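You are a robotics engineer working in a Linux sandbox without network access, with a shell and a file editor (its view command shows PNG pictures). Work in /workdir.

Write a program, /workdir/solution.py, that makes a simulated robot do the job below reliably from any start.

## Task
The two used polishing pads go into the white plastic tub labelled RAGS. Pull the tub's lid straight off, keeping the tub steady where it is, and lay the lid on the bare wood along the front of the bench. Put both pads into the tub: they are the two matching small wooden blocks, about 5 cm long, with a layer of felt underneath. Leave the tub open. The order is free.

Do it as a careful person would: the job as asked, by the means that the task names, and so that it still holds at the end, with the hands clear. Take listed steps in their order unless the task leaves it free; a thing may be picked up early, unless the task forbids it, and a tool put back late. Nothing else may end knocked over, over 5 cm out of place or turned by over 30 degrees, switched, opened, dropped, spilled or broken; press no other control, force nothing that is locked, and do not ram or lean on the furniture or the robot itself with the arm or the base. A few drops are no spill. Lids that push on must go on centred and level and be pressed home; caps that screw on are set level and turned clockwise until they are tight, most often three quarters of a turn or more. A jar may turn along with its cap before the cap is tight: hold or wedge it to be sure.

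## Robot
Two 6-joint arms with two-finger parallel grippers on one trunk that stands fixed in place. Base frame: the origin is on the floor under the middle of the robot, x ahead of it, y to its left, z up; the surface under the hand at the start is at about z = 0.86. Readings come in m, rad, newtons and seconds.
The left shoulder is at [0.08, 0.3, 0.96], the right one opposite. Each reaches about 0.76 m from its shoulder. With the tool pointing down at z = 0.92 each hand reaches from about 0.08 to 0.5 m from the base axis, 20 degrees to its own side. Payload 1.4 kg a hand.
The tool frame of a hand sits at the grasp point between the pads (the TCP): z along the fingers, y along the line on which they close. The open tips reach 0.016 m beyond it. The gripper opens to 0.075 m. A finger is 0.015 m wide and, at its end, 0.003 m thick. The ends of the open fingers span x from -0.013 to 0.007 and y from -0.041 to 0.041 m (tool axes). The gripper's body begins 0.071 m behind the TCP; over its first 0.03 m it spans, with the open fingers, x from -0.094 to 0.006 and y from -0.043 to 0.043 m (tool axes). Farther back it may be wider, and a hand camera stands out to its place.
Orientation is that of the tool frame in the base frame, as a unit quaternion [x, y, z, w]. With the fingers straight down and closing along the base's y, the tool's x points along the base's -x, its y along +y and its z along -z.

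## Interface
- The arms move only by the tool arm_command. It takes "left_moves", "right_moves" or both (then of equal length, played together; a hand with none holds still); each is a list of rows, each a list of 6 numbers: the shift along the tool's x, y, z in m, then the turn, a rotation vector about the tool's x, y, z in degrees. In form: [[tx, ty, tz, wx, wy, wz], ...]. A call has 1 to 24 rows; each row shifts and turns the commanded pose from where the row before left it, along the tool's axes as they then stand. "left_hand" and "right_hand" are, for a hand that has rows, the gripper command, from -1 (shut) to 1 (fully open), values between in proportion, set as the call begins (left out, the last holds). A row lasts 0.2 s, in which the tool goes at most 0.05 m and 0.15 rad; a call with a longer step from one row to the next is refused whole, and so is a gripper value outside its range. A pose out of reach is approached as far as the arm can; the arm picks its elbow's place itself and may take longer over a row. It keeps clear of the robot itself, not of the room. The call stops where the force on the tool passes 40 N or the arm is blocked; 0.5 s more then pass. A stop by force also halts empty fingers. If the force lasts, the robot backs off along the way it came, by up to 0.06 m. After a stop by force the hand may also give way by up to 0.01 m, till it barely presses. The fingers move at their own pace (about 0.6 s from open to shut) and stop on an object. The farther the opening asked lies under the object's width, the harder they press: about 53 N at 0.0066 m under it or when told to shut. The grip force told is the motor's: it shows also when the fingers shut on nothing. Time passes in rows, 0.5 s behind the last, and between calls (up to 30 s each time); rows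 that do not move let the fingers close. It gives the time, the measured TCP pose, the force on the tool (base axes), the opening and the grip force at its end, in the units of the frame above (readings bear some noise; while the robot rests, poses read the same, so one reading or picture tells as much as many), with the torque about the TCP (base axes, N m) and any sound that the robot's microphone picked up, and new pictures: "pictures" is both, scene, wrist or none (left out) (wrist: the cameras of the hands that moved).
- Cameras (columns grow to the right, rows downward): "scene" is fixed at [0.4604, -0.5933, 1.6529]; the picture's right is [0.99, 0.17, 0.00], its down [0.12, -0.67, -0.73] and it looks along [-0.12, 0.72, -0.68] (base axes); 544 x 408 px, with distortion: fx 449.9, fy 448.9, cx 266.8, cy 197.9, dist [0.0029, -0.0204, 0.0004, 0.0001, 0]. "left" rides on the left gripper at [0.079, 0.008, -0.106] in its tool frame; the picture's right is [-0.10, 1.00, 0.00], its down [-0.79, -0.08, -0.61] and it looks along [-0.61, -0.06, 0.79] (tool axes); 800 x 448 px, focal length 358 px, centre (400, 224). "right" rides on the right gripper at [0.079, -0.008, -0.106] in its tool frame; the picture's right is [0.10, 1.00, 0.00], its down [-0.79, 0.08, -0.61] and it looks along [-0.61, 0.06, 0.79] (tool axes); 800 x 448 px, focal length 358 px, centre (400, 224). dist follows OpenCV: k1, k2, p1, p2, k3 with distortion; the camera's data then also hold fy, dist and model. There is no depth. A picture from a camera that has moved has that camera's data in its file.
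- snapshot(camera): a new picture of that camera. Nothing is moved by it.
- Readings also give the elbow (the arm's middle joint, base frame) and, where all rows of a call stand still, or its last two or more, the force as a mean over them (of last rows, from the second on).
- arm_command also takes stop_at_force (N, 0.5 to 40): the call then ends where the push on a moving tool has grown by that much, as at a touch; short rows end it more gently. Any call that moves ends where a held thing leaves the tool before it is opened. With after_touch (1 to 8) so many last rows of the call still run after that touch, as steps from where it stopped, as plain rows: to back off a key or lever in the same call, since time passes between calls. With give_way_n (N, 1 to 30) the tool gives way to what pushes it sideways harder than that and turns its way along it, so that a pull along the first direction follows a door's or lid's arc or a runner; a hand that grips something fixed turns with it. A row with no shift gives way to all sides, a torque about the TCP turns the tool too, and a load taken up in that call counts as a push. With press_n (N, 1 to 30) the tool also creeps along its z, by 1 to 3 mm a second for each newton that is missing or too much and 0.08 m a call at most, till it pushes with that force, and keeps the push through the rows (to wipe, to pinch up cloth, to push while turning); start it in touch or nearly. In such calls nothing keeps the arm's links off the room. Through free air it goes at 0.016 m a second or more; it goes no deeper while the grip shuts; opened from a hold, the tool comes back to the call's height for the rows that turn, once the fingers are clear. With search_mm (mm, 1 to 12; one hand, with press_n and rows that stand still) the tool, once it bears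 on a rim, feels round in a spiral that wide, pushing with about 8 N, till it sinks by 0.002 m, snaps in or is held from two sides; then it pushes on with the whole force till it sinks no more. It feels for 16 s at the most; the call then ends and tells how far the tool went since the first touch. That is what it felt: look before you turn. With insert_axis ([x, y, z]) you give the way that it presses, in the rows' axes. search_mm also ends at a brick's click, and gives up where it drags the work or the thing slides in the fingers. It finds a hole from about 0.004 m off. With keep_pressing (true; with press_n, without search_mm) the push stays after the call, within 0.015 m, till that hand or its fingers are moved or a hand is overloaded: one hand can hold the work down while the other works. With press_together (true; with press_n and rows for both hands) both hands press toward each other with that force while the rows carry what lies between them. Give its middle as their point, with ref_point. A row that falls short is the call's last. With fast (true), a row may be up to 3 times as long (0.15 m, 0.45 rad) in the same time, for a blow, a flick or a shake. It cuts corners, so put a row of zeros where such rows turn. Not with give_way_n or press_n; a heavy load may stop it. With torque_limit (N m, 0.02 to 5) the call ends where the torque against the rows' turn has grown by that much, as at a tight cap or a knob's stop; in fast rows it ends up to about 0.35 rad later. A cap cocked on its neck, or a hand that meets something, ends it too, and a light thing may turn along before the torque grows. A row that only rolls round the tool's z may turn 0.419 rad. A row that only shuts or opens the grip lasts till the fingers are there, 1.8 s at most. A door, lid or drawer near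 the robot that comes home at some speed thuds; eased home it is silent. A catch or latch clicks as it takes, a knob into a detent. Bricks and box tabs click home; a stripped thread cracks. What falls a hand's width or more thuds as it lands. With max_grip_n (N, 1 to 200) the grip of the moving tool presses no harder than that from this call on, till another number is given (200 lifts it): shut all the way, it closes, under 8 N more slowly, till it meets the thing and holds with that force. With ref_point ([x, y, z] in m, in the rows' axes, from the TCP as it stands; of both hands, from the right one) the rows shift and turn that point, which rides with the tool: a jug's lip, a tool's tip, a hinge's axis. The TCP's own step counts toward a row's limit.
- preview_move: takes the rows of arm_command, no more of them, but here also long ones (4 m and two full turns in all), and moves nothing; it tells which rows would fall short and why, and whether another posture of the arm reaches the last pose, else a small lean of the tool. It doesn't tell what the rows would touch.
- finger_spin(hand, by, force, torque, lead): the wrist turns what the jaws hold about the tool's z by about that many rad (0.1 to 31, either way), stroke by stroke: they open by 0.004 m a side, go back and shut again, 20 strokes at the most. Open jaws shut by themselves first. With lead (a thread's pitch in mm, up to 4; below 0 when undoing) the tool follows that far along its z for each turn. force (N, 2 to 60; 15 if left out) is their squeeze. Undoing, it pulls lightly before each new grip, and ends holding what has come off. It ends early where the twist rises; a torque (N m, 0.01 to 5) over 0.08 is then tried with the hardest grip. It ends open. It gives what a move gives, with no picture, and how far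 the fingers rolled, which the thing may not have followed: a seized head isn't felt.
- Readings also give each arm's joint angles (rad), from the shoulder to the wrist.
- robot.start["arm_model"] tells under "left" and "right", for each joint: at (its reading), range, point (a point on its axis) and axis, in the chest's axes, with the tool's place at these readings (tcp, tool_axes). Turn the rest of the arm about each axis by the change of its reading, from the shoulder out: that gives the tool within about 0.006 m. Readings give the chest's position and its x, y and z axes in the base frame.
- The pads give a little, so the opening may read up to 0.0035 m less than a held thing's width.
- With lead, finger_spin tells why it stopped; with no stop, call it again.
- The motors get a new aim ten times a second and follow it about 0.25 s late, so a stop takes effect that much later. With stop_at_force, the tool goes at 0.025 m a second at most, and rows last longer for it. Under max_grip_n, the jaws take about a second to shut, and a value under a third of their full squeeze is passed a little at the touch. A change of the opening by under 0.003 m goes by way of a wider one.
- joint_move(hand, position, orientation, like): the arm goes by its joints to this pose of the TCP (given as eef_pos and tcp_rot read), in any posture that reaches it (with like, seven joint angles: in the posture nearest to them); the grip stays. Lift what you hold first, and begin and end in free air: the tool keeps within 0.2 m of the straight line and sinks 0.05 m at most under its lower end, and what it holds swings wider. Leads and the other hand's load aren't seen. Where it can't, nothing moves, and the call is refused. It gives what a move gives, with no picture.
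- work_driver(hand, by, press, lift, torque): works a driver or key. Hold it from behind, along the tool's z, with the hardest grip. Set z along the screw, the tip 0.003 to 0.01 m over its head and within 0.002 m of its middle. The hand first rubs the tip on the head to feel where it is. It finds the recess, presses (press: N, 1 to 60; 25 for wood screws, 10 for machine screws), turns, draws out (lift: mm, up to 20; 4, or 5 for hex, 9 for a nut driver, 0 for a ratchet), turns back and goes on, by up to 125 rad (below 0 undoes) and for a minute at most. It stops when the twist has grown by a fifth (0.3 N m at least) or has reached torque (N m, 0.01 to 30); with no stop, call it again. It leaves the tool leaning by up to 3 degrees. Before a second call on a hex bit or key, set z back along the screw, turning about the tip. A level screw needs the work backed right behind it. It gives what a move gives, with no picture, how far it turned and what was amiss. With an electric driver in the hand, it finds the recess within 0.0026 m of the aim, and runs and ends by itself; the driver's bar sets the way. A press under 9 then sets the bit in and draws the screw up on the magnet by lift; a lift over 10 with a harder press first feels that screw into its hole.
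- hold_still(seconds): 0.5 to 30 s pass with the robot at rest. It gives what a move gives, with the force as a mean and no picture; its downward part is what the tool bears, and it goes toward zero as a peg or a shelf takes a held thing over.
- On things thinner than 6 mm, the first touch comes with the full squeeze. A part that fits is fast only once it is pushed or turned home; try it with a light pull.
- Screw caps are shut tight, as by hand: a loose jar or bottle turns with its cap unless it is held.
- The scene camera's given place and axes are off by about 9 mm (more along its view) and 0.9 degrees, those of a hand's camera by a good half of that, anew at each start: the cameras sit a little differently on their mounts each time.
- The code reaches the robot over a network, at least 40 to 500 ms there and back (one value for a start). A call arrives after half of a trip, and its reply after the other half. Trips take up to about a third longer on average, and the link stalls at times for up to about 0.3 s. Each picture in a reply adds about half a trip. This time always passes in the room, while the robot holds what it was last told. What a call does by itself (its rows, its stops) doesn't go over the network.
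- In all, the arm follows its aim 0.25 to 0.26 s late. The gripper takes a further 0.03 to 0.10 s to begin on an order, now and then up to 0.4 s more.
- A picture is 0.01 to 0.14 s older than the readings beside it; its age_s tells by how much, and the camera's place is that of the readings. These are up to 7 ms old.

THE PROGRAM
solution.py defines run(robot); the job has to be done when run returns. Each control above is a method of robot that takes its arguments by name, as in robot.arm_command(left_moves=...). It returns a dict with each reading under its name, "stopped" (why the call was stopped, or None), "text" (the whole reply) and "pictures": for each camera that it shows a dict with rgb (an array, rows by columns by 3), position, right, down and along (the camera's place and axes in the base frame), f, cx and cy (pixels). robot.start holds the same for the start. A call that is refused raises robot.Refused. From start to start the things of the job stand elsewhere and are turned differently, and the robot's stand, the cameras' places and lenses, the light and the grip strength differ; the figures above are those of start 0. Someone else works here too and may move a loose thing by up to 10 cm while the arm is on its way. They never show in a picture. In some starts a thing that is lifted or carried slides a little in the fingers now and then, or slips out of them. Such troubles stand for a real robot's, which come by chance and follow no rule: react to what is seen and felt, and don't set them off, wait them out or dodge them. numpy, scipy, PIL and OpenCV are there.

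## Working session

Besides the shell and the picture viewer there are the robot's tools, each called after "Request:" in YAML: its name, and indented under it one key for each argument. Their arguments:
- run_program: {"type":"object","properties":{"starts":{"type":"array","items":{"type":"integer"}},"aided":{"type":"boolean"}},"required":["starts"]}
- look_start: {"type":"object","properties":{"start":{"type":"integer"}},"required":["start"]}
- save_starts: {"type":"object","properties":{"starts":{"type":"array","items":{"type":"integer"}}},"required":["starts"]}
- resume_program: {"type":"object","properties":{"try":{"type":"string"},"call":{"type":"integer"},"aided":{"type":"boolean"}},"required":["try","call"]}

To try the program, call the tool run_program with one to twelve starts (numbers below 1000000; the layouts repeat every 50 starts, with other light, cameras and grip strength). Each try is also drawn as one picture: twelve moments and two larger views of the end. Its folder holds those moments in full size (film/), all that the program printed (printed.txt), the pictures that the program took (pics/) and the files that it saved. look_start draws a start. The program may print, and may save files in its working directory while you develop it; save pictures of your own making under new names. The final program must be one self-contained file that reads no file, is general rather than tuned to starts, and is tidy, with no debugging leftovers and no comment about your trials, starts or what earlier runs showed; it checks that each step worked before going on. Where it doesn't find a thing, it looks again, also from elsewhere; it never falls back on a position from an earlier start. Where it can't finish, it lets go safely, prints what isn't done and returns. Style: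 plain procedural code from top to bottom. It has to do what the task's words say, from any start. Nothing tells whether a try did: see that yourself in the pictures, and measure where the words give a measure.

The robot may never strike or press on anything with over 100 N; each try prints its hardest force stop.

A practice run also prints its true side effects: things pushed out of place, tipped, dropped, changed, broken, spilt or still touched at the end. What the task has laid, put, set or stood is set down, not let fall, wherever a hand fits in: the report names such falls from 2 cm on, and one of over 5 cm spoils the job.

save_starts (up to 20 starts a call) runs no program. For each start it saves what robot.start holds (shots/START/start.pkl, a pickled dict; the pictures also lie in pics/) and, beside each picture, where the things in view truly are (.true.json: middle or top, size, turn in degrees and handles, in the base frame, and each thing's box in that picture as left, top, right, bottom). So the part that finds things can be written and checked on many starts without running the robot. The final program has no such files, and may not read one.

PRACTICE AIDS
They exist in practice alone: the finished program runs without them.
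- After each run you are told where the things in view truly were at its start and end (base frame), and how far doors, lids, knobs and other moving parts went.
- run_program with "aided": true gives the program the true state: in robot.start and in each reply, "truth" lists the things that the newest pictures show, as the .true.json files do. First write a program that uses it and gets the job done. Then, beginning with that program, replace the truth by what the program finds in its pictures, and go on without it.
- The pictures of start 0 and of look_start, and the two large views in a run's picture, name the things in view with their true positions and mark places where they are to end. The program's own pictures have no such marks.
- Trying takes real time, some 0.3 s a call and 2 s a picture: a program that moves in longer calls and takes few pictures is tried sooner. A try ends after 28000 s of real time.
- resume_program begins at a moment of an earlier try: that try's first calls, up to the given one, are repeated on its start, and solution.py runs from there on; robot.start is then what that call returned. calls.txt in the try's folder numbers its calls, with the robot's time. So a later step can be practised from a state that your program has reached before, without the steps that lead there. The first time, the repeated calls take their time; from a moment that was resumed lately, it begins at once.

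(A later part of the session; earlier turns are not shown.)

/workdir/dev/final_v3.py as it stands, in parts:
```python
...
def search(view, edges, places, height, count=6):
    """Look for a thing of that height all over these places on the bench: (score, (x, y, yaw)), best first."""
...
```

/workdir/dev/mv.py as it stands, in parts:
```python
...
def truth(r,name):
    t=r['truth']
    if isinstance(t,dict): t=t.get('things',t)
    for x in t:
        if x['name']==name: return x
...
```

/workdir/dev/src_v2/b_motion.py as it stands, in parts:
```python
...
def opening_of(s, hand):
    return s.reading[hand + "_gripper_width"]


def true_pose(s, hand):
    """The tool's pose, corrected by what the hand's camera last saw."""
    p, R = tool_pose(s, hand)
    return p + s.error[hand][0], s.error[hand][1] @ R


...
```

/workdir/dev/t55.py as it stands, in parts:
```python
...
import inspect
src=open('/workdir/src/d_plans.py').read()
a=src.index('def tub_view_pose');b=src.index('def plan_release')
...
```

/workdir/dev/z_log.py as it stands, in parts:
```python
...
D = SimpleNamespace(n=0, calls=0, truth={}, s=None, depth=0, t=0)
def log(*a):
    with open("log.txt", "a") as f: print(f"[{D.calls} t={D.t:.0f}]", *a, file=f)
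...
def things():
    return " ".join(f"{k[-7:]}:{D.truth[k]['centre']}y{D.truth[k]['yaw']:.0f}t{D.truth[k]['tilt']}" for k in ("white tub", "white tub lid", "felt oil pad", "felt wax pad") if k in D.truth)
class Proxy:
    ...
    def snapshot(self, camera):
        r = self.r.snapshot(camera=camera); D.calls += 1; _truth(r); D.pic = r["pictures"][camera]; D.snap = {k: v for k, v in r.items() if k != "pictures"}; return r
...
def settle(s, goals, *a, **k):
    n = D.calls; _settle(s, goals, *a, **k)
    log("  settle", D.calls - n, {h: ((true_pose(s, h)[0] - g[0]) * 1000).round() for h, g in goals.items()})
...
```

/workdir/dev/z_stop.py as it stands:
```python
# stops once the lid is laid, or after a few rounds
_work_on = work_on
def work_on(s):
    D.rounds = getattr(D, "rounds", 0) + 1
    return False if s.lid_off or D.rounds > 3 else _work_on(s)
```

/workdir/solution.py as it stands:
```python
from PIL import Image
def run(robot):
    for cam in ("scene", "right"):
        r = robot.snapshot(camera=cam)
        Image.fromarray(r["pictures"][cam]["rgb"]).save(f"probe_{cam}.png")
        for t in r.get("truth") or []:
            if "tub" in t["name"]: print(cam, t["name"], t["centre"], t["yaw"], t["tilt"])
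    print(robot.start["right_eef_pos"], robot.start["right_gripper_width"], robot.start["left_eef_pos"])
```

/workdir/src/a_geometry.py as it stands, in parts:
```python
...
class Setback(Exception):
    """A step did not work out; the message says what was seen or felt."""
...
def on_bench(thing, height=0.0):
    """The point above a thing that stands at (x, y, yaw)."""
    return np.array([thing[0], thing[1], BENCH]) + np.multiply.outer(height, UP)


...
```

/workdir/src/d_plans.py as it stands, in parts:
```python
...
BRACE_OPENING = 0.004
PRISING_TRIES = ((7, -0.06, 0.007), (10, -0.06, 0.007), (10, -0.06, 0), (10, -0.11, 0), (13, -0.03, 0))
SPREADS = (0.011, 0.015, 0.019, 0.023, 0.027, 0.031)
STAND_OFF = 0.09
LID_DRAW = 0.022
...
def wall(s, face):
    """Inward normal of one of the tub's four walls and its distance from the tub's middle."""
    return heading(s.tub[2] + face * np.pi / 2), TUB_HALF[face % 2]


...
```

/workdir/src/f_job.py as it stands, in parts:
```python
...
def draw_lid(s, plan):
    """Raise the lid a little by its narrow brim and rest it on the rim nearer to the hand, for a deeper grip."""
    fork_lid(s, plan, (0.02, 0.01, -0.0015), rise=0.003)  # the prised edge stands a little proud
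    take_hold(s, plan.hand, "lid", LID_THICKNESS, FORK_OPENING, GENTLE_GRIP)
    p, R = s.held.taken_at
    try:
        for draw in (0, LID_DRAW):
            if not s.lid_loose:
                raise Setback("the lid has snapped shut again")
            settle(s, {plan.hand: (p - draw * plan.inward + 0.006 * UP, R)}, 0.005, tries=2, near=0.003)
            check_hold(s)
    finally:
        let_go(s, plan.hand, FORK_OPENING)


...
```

Request:
resume_program:
  try: "092_start217"
  call: 30
  aided: true

```text
start 217: the program ran to its end; ended at 55 s after 2 calls; force stops 0; side effects: rag tub is still touched; picture: runs/096_start217/film.png
truly, at the start (base frame, m): white tub middle [0.461, 0.195, 0.935], turned 167.0 degrees; felt oil pad middle [0.475, -0.159, 0.874], turned 134.0 degrees; felt wax pad middle [0.528, -0.037, 0.874], turned 98.0 degrees; white tub lid middle [0.461, 0.195, 1.014], turned 167.0 degrees; steel screw dish middle [0.645, -0.065, 0.872], turned -90.0 degrees; oil dish middle [0.645, 0.23, 0.874], turned -90.0 degrees; sanding block middle [0.665, 0.32, 0.878], turned -2.0 degrees; gold guitar middle [0.8, -0.251, 0.926], turned -90.0 degrees; practice fingerboard middle [0.695, 0.515, 0.875], turned -90.0 degrees
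truly, at the end (base frame, m): white tub middle [0.463, 0.2, 0.935], turned 167.0 degrees; felt oil pad middle [0.475, -0.159, 0.874], turned 134.0 degrees; felt wax pad middle [0.528, -0.037, 0.874], turned 98.0 degrees; white tub lid middle [0.472, 0.2, 1.014], turned 165.0 degrees; oil dish middle [0.645, 0.23, 0.874], turned -90.0 degrees; sanding block middle [0.665, 0.32, 0.878], turned -2.0 degrees; bone nut blank middle [0.685, 0.145, 0.866], turned -82.0 degrees; steel screw dish middle [0.645, -0.065, 0.872], turned -90.0 degrees; fret hammer middle [0.725, 0.425, 0.87], turned 0.0 degrees; practice fingerboard middle [0.695, 0.515, 0.875], turned -90.0 degrees
scene white tub [0.463, 0.2, 0.935] 167.0 0
scene white tub lid [0.472, 0.2, 1.014] 165.0 0
right white tub [0.463, 0.2, 0.935] 167.0 0
right white tub lid [0.472, 0.2, 1.014] 165.0 0
[0.4398, 0.1248, 0.9914] 0.0043 [0.47, 0.2633, 1.0019]
```

Request:
resume_program:
  try: "092_start217"
  call: 34
  aided: true

```text
start 217: the program ran to its end; ended at 60 s after 2 calls; force stops 0; side effects: rag tub is still touched; picture: runs/097_start217/film.png
truly, at the start (base frame, m): white tub middle [0.461, 0.195, 0.935], turned 167.0 degrees; felt oil pad middle [0.475, -0.159, 0.874], turned 134.0 degrees; felt wax pad middle [0.528, -0.037, 0.874], turned 98.0 degrees; white tub lid middle [0.461, 0.195, 1.014], turned 167.0 degrees; steel screw dish middle [0.645, -0.065, 0.872], turned -90.0 degrees; oil dish middle [0.645, 0.23, 0.874], turned -90.0 degrees; sanding block middle [0.665, 0.32, 0.878], turned -2.0 degrees; gold guitar middle [0.8, -0.251, 0.926], turned -90.0 degrees; practice fingerboard middle [0.695, 0.515, 0.875], turned -90.0 degrees
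truly, at the end (base frame, m): white tub middle [0.463, 0.201, 0.935], turned 167.0 degrees; felt oil pad middle [0.475, -0.159, 0.874], turned 134.0 degrees; felt wax pad middle [0.528, -0.037, 0.874], turned 98.0 degrees; white tub lid middle [0.472, 0.2, 1.014], turned 165.0 degrees; oil dish middle [0.645, 0.23, 0.874], turned -90.0 degrees; sanding block middle [0.665, 0.32, 0.878], turned -2.0 degrees; bone nut blank middle [0.685, 0.145, 0.866], turned -82.0 degrees; steel screw dish middle [0.645, -0.065, 0.872], turned -90.0 degrees; fret hammer middle [0.725, 0.425, 0.87], turned 0.0 degrees
truly, parts that move: D tuning key turns from 0 (shut) to 360 (open) degrees: -0 at the start, -0 to -0 on the way, -0 at the end
scene white tub [0.463, 0.201, 0.935] 167.0 0
scene white tub lid [0.472, 0.2, 1.014] 165.0 0
right white tub [0.463, 0.201, 0.935] 167.0 0
right white tub lid [0.472, 0.2, 1.014] 165.0 0
[0.4431, 0.1433, 1.0257] 0.0262 [0.4701, 0.2635, 1.0019]
```

```bash
cd /workdir; for r in $(ls runs | cut -c1-3 | sort -u | awk '$1>=60'); do n=$(ls -d runs/${r}_* | wc -l); m=$(grep -l "get hold of the lid\|held thing left\|lid has slipped\|snapped" runs/${r}_*/printed.txt 2>/dev/null | sed 's/.*start//; s/\/printed.txt//' | tr '\n' ' '); inj=$(grep -l "INJECTED\|DROP" runs/${r}_*/solution.py 2>/dev/null | wc -l); sp=$(grep -h "^PRISING_TRIES" runs/${r}_*/solution.py 2>/dev/null| sort -u | cut -c16-60); echo "$r n=$n inj=$inj [$m] $sp"; done
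```

```text
060 n=1 inj=1 []  ((7, -0.06), (10, -0.06), (10, -0.11), (10, 
061 n=2 inj=2 [52 ]  ((7, -0.06), (10, -0.06), (10, -0.11), (10, 
062 n=1 inj=0 []  ((7, -0.06), (10, -0.06), (10, -0.11), (10, 
063 n=8 inj=0 []  ((7, -0.06), (10, -0.06), (10, -0.11), (10, 
064 n=1 inj=0 []  ((7, -0.06), (10, -0.06), (10, -0.11), (10, 
065 n=12 inj=0 [72 ]  ((7, -0.06), (10, -0.06), (10, -0.11), (10, 
066 n=6 inj=0 []  ((7, -0.06), (10, -0.06), (10, -0.11), (10, 
067 n=10 inj=0 [39 ]  ((7, -0.06), (10, -0.06), (10, -0.11), (10, 
068 n=1 inj=0 []  ((7, -0.06), (10, -0.06), (10, -0.11), (10, 
069 n=1 inj=0 [] 
070 n=1 inj=0 [] 
071 n=1 inj=0 [] 
072 n=1 inj=0 []  ((7, -0.06), (10, -0.06), (10, -0.11), (10, 
073 n=1 inj=1 [89 ]  ((7, -0.06), (10, -0.06), (10, -0.11), (10, 
074 n=1 inj=1 [89 ]  ((7, -0.06), (10, -0.06), (10, -0.11), (10, 
075 n=1 inj=1 [89 ]  ((7, -0.06), (10, -0.06), (10, -0.11), (10, 
076 n=8 inj=8 [122 60 65 76 82 83 ]  ((7, -0.06), (10, -0.06), (10, -0.11), (10, 
077 n=10 inj=0 [139 ]  ((7, -0.06), (10, -0.06), (10, -0.11), (10, 
078 n=10 inj=0 []  ((7, -0.06), (10, -0.06), (10, -0.11), (10, 
079 n=3 inj=0 []  ((7, -0.06), (10, -0.06), (10, -0.11), (10, 
080 n=1 inj=0 [] 
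081 n=1 inj=0 [] 
082 n=1 inj=0 [] 
083 n=1 inj=0 [] 
084 n=1 inj=0 [] 
085 n=6 inj=6 [24 3 ]  ((7, -0.06, 0), (10, -0.06, 0.005), (10, -0.
086 n=8 inj=8 []  ((7, -0.06, 0.007), (10, -0.06, 0.007), (10,
087 n=5 inj=5 []  ((7, -0.06, 0.007), (10, -0.06, 0.007), (10,
088 n=4 inj=4 []  ((7, -0.06, 0.007), (10, -0.06, 0.007), (10,
089 n=4 inj=4 []  ((7, -0.06, 0.007), (10, -0.06, 0.007), (10,
090 n=4 inj=4 [10 19 21 9 ]  ((7, -0.06, 0.007), (10, -0.06, 0.007), (10,
091 n=10 inj=0 []  ((7, -0.06, 0.007), (10, -0.06, 0.007), (10,
092 n=10 inj=0 [215 217 222 226 ]  ((7, -0.06, 0.007), (10, -0.06, 0.007), (10,
093 n=4 inj=0 [215 ]  ((7, -0.06, 0.007), (10, -0.06, 0.007), (10,
094 n=1 inj=0 [] 
095 n=1 inj=0 [] 
096 n=1 inj=0 [] 
097 n=1 inj=0 [] 
```

```bash
cd /workdir; cp dev/final_v3.py solution.py; cat > dev/lidoff.py <<'EOF'
import glob,re,os,sys,numpy as np
def parse(l):
    g=lambda k: re.search(k+r':\[([^\]]*)\]y(-?\d+)t(\d+)',l)
    a,b=g('ite tub'),g('tub lid')
    f=lambda m:(np.array([float(x) for x in m.group(1).split(',')]),float(m.group(2)),float(m.group(3)))
    return f(a),f(b)
for pat in sys.argv[1:]:
  for d in sorted(glob.glob(pat)):
    f=d+'/log.txt'
    if not os.path.exists(f): continue
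    L=open(f).read().splitlines(); az=None; out=[]; w=None;pop=None; tub0=None
    for i,l in enumerate(L):
        m=re.search(r"plan [\d.]+ (\w+) \{'\w+': \((-?\d+), 'skew', (-?\d+).*?'shift', (-?[\d.]+), 'half', ([\d.]+)",l)
        if m and az is None: az=np.radians(float(m.group(2))); out.append(f"{m.group(1)[0]} sk{m.group(3):>3} sh{float(m.group(4))*1000:+3.0f} h{float(m.group(5))*1000:.0f}")
        m=re.search(r'grip \w+ ([\d.]+) -> ([\d.]+) \S+ true tcp',l)
        if m and 'pop' in L[i-1] and pop is None: pop=m.group(1); out.append('pop@'+pop)
        m=re.search(r'after (loosen_lid|draw_lid|lift_lid)',l)
        if m and az is not None:
            (t,ty,tt),(c,cy,ct)=parse(l); n=np.array([np.cos(az),np.sin(az)]); o=(c-t)[:2]*1000
            if tub0 is None: tub0=t
            out.append(f"{m.group(1)[:2]}[in{o@n:+3.0f} l{np.cross(np.r_[n,0],np.r_[o,0])[2]:+3.0f} y{(cy-ty+90)%180-90:+3.0f} t{ct:.0f} z{(c[2]-1.014)*1000:.0f} tub{(t-tub0)[:2]@n*1000:+.0f}]")
            if m.group(1)=='lift_lid': break
        if 'SETBACK in' in l and az is not None: out.append('SETBACK')
        if len(out)>6: break
    if out: print(d[5:].replace('_start','/').ljust(8),*out)
EOF
python3 dev/lidoff.py 'runs/06[3-7]*' 'runs/07[79]*' 'runs/08[6-9]*' 'runs/093*'
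```

```text
063/55   r sk -5 sh +0 h64 pop@0.02 lo[in +0 l -0 y +0 t2 z2 tub+0] dr[in-16 l +2 y +3 t0 z0 tub-0] li[in-14 l +2 y +3 t1 z34 tub-0]
063/58   l sk  5 sh+28 h47 pop@0.015 lo[in +0 l +0 y +0 t3 z3 tub+0] dr[in-20 l -2 y +0 t0 z0 tub+1] li[in-18 l -2 y +0 t1 z37 tub-1]
063/59   r sk  0 sh +0 h64 pop@0.015 lo[in -1 l -1 y +0 t4 z4 tub+0] dr[in-22 l +2 y +0 t0 z0 tub+2] li[in-19 l +3 y +0 t0 z35 tub+1]
063/60   r sk-10 sh +0 h64 SETBACK lo[in +0 l -0 y +0 t0 z0 tub+0] pop@0.011 lo[in +0 l -0 y +0 t3 z4 tub+2] dr[in-17 l +6 y +0 t0 z0 tub+3] li[in-18 l +4 y +0 t1 z37 tub+3]
063/61   r sk  0 sh +0 h47 pop@0.015 lo[in +0 l -1 y +1 t4 z4 tub+0] dr[in-17 l +5 y -1 t1 z1 tub+0] li[in-16 l +4 y +0 t1 z36 tub+0]
063/62   r sk  0 sh +0 h47 pop@0.015 lo[in +0 l +0 y +0 t2 z2 tub+0] dr[in-19 l +2 y -1 t0 z0 tub+2] li[in-18 l +3 y -1 t2 z39 tub+1]
063/74   r sk  0 sh +0 h64 SETBACK SETBACK SETBACK SETBACK
063/76   r sk-25 sh +0 h64 pop@0.011 lo[in +0 l -0 y -1 t2 z3 tub+0] dr[in-19 l -1 y -1 t0 z0 tub+1] li[in-20 l -1 y -1 t1 z36 tub+1]
064/74   r sk  0 sh +0 h64 pop@0.011 lo[in +0 l +0 y +0 t4 z4 tub+0] dr[in-21 l -0 y +1 t0 z0 tub+1] li[in-19 l +2 y +1 t1 z34 tub-1]
065/66   r sk  0 sh-14 h47 pop@0.015 lo[in +0 l +0 y +0 t4 z4 tub+0] dr[in-18 l +2 y +1 t0 z0 tub+1] li[in-17 l +3 y +1 t2 z35 tub+0]
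065/67   r sk  0 sh +0 h47 pop@0.011 lo[in -0 l +1 y +0 t3 z4 tub+0] dr[in-19 l +4 y +0 t1 z0 tub+1] li[in-16 l +2 y +0 t1 z34 tub+0]
065/68   r sk  0 sh +0 h64 pop@0.011 lo[in -1 l -1 y +0 t3 z4 tub+0] dr[in-19 l +2 y +0 t0 z0 tub+2] li[in-16 l +3 y +0 t1 z37 tub-0]
065/69   l sk  5 sh+14 h47 pop@0.015 lo[in +0 l +0 y +0 t4 z4 tub+0] dr[in-18 l -2 y -1 t0 z0 tub+1] li[in-15 l -2 y +0 t2 z38 tub+0]
065/70   r sk  0 sh +0 h64 pop@0.015 lo[in -1 l -0 y +0 t2 z3 tub+0] dr[in-19 l +4 y +0 t0 z0 tub+2] li[in-15 l +5 y +0 t0 z40 tub-1]
065/71   l sk -5 sh+14 h47 pop@0.015 lo[in +1 l -1 y +0 t4 z4 tub+0] dr[in-20 l -4 y +1 t0 z0 tub+2] li[in-20 l -5 y +1 t1 z35 tub+2]
065/72   r sk  0 sh +0 h47 pop@0.011 lo[in +0 l +0 y +0 t3 z3 tub+0] SETBACK dr[in +0 l +0 y +0 t0 z1 tub+2] lo[in +0 l +0 y +5 t0 z1 tub+7] SETBACK
065/73   r sk  0 sh -6 h64 pop@0.011 lo[in +0 l +0 y +0 t4 z4 tub+0] dr[in-18 l +4 y +1 t0 z0 tub+3] li[in-16 l +1 y +0 t0 z38 tub+1]
065/75   l sk 15 sh +6 h64 pop@0.015 lo[in -0 l -1 y +0 t3 z3 tub+0] dr[in-18 l -3 y -1 t0 z0 tub+1] li[in-17 l -5 y -1 t1 z37 tub+1]
065/77   r sk  0 sh +0 h64 pop@0.02 lo[in +0 l +0 y +0 t4 z4 tub+0] dr[in-15 l +3 y +1 t0 z0 tub+1] li[in-14 l +3 y +1 t1 z34 tub+1]
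065/78   r sk-10 sh +0 h47 pop@0.02 lo[in +0 l -0 y +0 t4 z5 tub+0] dr[in-16 l +3 y +1 t3 z2 tub-0] li[in-17 l +2 y +1 t1 z38 tub-0]
065/79   r sk  0 sh +0 h64 pop@0.011 lo[in +0 l -0 y +0 t3 z3 tub+0] dr[in-16 l +2 y +0 t0 z0 tub+1] li[in-14 l +1 y +0 t1 z36 tub-0]
066/104  r sk-25 sh+11 h64 pop@0.011 lo[in +0 l -0 y +0 t2 z2 tub+0] dr[in-17 l -0 y +0 t0 z0 tub+0] li[in-18 l -3 y +0 t0 z39 tub+0]
066/108  r sk  0 sh +0 h64 pop@0.011 lo[in +0 l +0 y +0 t3 z4 tub+0] dr[in-20 l +1 y +0 t0 z0 tub+4] li[in-17 l -1 y +0 t0 z41 tub+1]
066/110  r sk -5 sh +0 h64 pop@0.011 lo[in +0 l -0 y +0 t3 z3 tub+0] dr[in-16 l +5 y +0 t0 z0 tub+1] li[in-15 l +4 y +0 t1 z38 tub+1]
066/122  r sk  0 sh +0 h47 pop@0.015 lo[in +0 l +0 y +0 t3 z4 tub+0] dr[in-18 l +5 y +0 t0 z0 tub+0] li[in-17 l +5 y +0 t1 z34 tub+0]
066/126  r sk-25 sh +0 h64 pop@0.011 lo[in +0 l -0 y +1 t2 z2 tub+0] dr[in-16 l +1 y +1 t0 z0 tub-1] li[in-17 l -1 y +1 t1 z39 tub-1]
066/72   r sk  0 sh +0 h47 pop@0.011 lo[in +0 l +0 y +0 t4 z4 tub+0] dr[in-17 l +3 y -1 t1 z0 tub+0] li[in-10 l +3 y +1 t1 z36 tub+0]
077/110  r sk -5 sh +0 h64 pop@0.011 lo[in +0 l -0 y -1 t3 z4 tub+0] dr[in-18 l +3 y +0 t0 z0 tub+1] li[in-17 l +2 y -1 t0 z42 tub-0]
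077/113  r sk-15 sh +0 h47 pop@0.011 lo[in +0 l -0 y +0 t3 z3 tub+0] dr[in-15 l +2 y +1 t1 z1 tub-1] li[in-16 l +4 y +1 t2 z36 tub-1]
077/114  r sk  0 sh +0 h47 pop@0.011 lo[in +0 l +0 y +0 t3 z3 tub+0] dr[in-17 l +3 y +0 t0 z0 tub+1] li[in-15 l +2 y -1 t2 z34 tub+0]
077/124  r sk  0 sh +0 h64 pop@0.011 lo[in +0 l +0 y +0 t3 z4 tub+0] dr[in-21 l -0 y +0 t0 z0 tub+0] li[in-21 l +0 y +1 t1 z34 tub+0]
077/129  r sk -5 sh +0 h64 pop@0.011 lo[in +0 l -0 y +0 t4 z4 tub+0] dr[in-19 l +2 y +0 t0 z0 tub+2] li[in-16 l +2 y +0 t0 z39 tub-0]
077/132  r sk  0 sh +0 h47 pop@0.015 lo[in +0 l +0 y +0 t3 z4 tub+0] dr[in-19 l +2 y +0 t0 z0 tub+2] li[in-16 l +2 y +0 t1 z36 tub+0]
077/135  r sk-10 sh +0 h47 pop@0.015 lo[in +0 l +1 y +0 t2 z3 tub+0] dr[in-18 l +2 y +0 t0 z0 tub+1] li[in-17 l +2 y +0 t2 z39 tub+1]
077/139  l sk 10 sh+14 h47 pop@0.015 lo[in +0 l +0 y +0 t3 z3 tub+0] SETBACK dr[in+19 l -3 y -7 t0 z0 tub+1] lo[in+18 l -3 y -8 t0 z0 tub+1] dr[in-21 l -9 y -2 t0 z0 tub+0]
077/158  r sk  0 sh +0 h64 pop@0.015 lo[in +0 l +0 y +0 t3 z3 tub+0] dr[in-21 l -1 y -1 t0 z0 tub+4] li[in-19 l -1 y -1 t1 z34 tub+1]
077/172  r sk  0 sh +0 h47 pop@0.015 lo[in -1 l -0 y -1 t3 z4 tub+0] dr[in-20 l +3 y +0 t1 z0 tub+1] li[in-17 l +5 y +1 t1 z40 tub+0]
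079/144  l sk -5 sh+14 h47 pop@0.011 lo[in +1 l +1 y +1 t3 z3 tub+0] dr[in-19 l -2 y -2 t2 z1 tub+2] li[in-16 l -2 y -1 t2 z37 tub+0]
079/44   l sk -5 sh+14 h47 pop@0.011 lo[in -0 l +1 y +1 t4 z4 tub+0] dr[in-23 l -1 y -8 t0 z0 tub+4] li[in-21 l +1 y -7 t2 z38 tub+1]
079/94   l sk -5 sh+14 h47 SETBACK lo[in+49 l +3 y -1 t37 z-7 tub+0] SETBACK lo[in +4 l -1 y -1 t0 z0 tub+26] SETBACK lo[in +4 l -1 y -2 t0 z0 tub+37]
086/0    r sk  0 sh +0 h64 pop@0.019 lo[in -0 l -1 y +1 t3 z4 tub+0] dr[in-17 l +3 y +2 t0 z0 tub+1] li[in-16 l +2 y +0 t0 z36 tub-0]
086/1    l sk 10 sh+28 h47 pop@0.027 lo[in +0 l +0 y +0 t3 z3 tub+0] dr[in-19 l -2 y +1 t1 z0 tub+1] li[in-19 l -0 y +0 t2 z40 tub+0]
086/21   l sk -5 sh+14 h47 pop@0.015 lo[in -1 l -1 y +0 t3 z3 tub+0] dr[in-25 l -0 y +0 t1 z1 tub+2] li[in-23 l -1 y -1 t1 z36 tub+1]
086/24   r sk  0 sh +0 h64 pop@0.011 lo[in +0 l +0 y +0 t2 z3 tub+0] dr[in-21 l +1 y +0 t0 z0 tub+0] li[in-21 l -0 y +0 t1 z33 tub-1]
086/3    l sk 10 sh +6 h64 pop@0.027 lo[in +0 l +0 y +0 t3 z3 tub+0] dr[in-20 l -2 y +1 t0 z0 tub+2] li[in-18 l -5 y +0 t1 z42 tub+1]
086/8    l sk  5 sh+14 h47 pop@0.027 lo[in +0 l +0 y +0 t3 z3 tub+0] dr[in-19 l -3 y +0 t0 z0 tub+2] li[in-17 l -3 y +1 t1 z37 tub+1]
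086/9    r sk  0 sh +0 h64 pop@0.023 lo[in +0 l +0 y +0 t2 z3 tub+0] dr[in-20 l +3 y +0 t0 z0 tub+2] li[in-16 l +3 y +0 t0 z40 tub+0]
086/94   l sk -5 sh+14 h47 pop@0.015 lo[in -1 l -1 y +1 t4 z3 tub+0] dr[in-13 l +0 y -1 t2 z1 tub-2] li[in-13 l -1 y +0 t3 z41 tub-2]
087/0    r sk  0 sh +0 h64 pop@0.011 lo[in -1 l +0 y +0 t3 z4 tub+0] dr[in-17 l +2 y +0 t0 z0 tub+1] li[in-17 l +1 y -1 t1 z37 tub+0]
087/1    l sk 10 sh+28 h47 pop@0.019 lo[in +0 l +0 y +0 t4 z4 tub+0] dr[in-21 l -2 y -2 t1 z0 tub+1] li[in-20 l -4 y -2 t2 z36 tub+0]
087/21   l sk -5 sh+14 h47 pop@0.015 lo[in +0 l +0 y -1 t4 z4 tub+0] dr[in-23 l -2 y -3 t0 z0 tub+1] li[in-22 l -2 y -4 t3 z39 tub+1]
087/3    l sk 10 sh +6 h64 pop@0.019 lo[in +0 l +0 y +0 t3 z3 tub+0] dr[in-18 l -5 y -1 t1 z1 tub+1] li[in-15 l -5 y -1 t2 z34 tub+0]
087/9    r sk  0 sh +0 h64 pop@0.011 lo[in +0 l +0 y +0 t3 z4 tub+0] dr[in-20 l +3 y +0 t1 z1 tub+1] li[in-20 l +3 y +0 t0 z39 tub+0]
088/1    l sk 10 sh+28 h47 pop@0.031 lo[in +0 l +0 y +0 t0 z1 tub+0] dr[in-19 l -1 y +0 t0 z0 tub+0] li[in-18 l -3 y -3 t1 z39 tub-0]
088/21   l sk -5 sh+14 h47 pop@0.027 lo[in +0 l +0 y -1 t0 z1 tub+0] dr[in-21 l -0 y -1 t0 z0 tub+2] li[in-17 l +1 y -1 t1 z33 tub+1]
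088/5    r sk -5 sh +0 h64 pop@0.027 lo[in -1 l +0 y +0 t3 z3 tub+0] dr[in-18 l +2 y -1 t0 z0 tub+1] li[in-19 l +2 y +0 t1 z40 tub-0]
088/8    l sk  5 sh+14 h47 SETBACK lo[in +0 l +0 y +0 t0 z0 tub+0] pop@0.019 lo[in +0 l +0 y +0 t2 z3 tub-1] dr[in +1 l-21 y +1 t0 z0 tub-4] li[in +2 l-18 y +1 t1 z35 tub-4]
093/215  r sk  0 sh-28 h47 pop@0.019 lo[in +0 l +0 y +0 t0 z1 tub+0] SETBACK dr[in+16 l +3 y +7 t0 z0 tub+3] lo[in+15 l +2 y +6 t0 z0 tub+0] dr[in-21 l+21 y -5 t1 z0 tub+2]
093/217  r sk  0 sh +0 h47 pop@0.027 lo[in +0 l +0 y +1 t3 z3 tub+0] dr[in-17 l +4 y +0 t0 z0 tub-1] li[in-15 l +5 y -1 t1 z33 tub-1]
093/222  r sk  0 sh +0 h47 pop@0.019 lo[in +0 l +0 y +0 t3 z3 tub+0] dr[in -2 l +1 y +1 t0 z1 tub-17] li[in +2 l +1 y -1 t6 z29 tub-5]
093/226  r sk-25 sh +0 h64 pop@0.031 lo[in +0 l -0 y +2 t2 z2 tub+0] dr[in -9 l -6 y -2 t0 z0 tub-7] li[in -7 l -7 y -2 t2 z45 tub-3]
```

```bash
cd /workdir; mkdir -p dev/src_v3; cp src/* dev/src_v3/; cat > dev/z_fine.py <<'EOF'
# logs the lid's pose on the tub after every small step once it is loose; stops when the lid has been lifted
class Done(BaseException): pass
def fine(s, what):
    if not AIDED or s.brace is None or not getattr(D, "loose", 0) and not s.lid_loose: return
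    D.loose = 1
    s.robot.snapshot(camera="scene")
    t, c = D.truth["white tub"], D.truth["white tub lid"]; n = s.brace.inward
    o = (np.array(c["centre"]) - t["centre"]) * 1000
    D.tub0 = getattr(D, "tub0", t["centre"])
    h = s.brace.hand; p, R = true_pose(s, h); tip = p + R @ TIP
    half = wall(s, s.brace.holds[h].face)[1]
    with open("fine.txt", "a") as f:
        print(f"{what:14s} in{o @ n:+3.0f} l{np.cross(n, o)[2]:+3.0f} y{(c['yaw'] - t['yaw'] + 90) % 180 - 90:+3.0f} t{c['tilt']} z{(c['centre'][2] - 1.014) * 1000:.0f} tub{(np.array(t['centre']) - D.tub0) @ n * 1000:+.0f}t{t['tilt']}"
              f" | tip in{((tip - on_bench(s.tub)) @ n + half) * 1000:+.1f} z{(tip[2] - RIM) * 1000:+.1f} w{opening_of(s, h) * 1000:.1f} f{s.reading[h + '_grip_force']:.0f}", file=f)
def finely(name, label):
    f = globals()[name]
    def g(s, *a, **k):
        try: return f(s, *a, **k)
        finally:
            if D.stage in ("loosen_lid", "draw_lid", "lift_lid", "push_lid_back", "lid_juts_out"): fine(s, D.stage[:4] + " " + label(*a))
    globals()[name] = g
finely("set_grip", lambda h, o, *a: f"grip{o * 1000:.0f}")
finely("settle", lambda *a: "settle")
finely("shift_hand_", lambda *a: "shift") if 0 else None
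def lay_lid(s): raise Done
_run2 = run
def run(robot):
    try: _run2(robot)
    except Done: log("end", things())
EOF
python3 - <<'EOF'
import re
p='/workdir/src/d_plans.py'; t=open(p).read()
t=t.replace("PRISING_TRIES = ((7, -0.06, 0.007), (10, -0.06, 0.007), (10, -0.06, 0), (10, -0.11, 0), (13, -0.03, 0))\nSPREADS = (0.011, 0.015, 0.019, 0.023, 0.027, 0.031)",
"PRISING_TRIES = ((7, -0.06, 0.007), (7, -0.06, 0.002), (10, -0.06, -0.002), (10, -0.06, -0.006), (10, -0.11, 0),\n                 (13, -0.03, 0))\nSPREADS = (0.011, 0.015, 0.019)")
open(p,'w').write(t)
p='/workdir/src/f_job.py'; t=open(p).read()
t=t.replace("""        for draw in (0, LID_DRAW):
            if not s.lid_loose:
                raise Setback("the lid has snapped shut again")
            settle(s, {plan.hand: (p - draw * plan.inward + 0.006 * UP, R)}, 0.005, tries=2, near=0.003)""",
"""        for draw, rise in ((0, 0.011), (LID_DRAW, 0.006)):
            if not s.lid_loose:
                raise Setback("the lid has snapped shut again")
            settle(s, {plan.hand: (p - draw * plan.inward + rise * UP, R)}, 0.005, tries=2, near=0.003)""")
open(p,'w').write(t)
EOF
dev/build.sh dev/z_log.py dev/z_fine.py dev/z_stop.py
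```

```text
1750 solution.py
```

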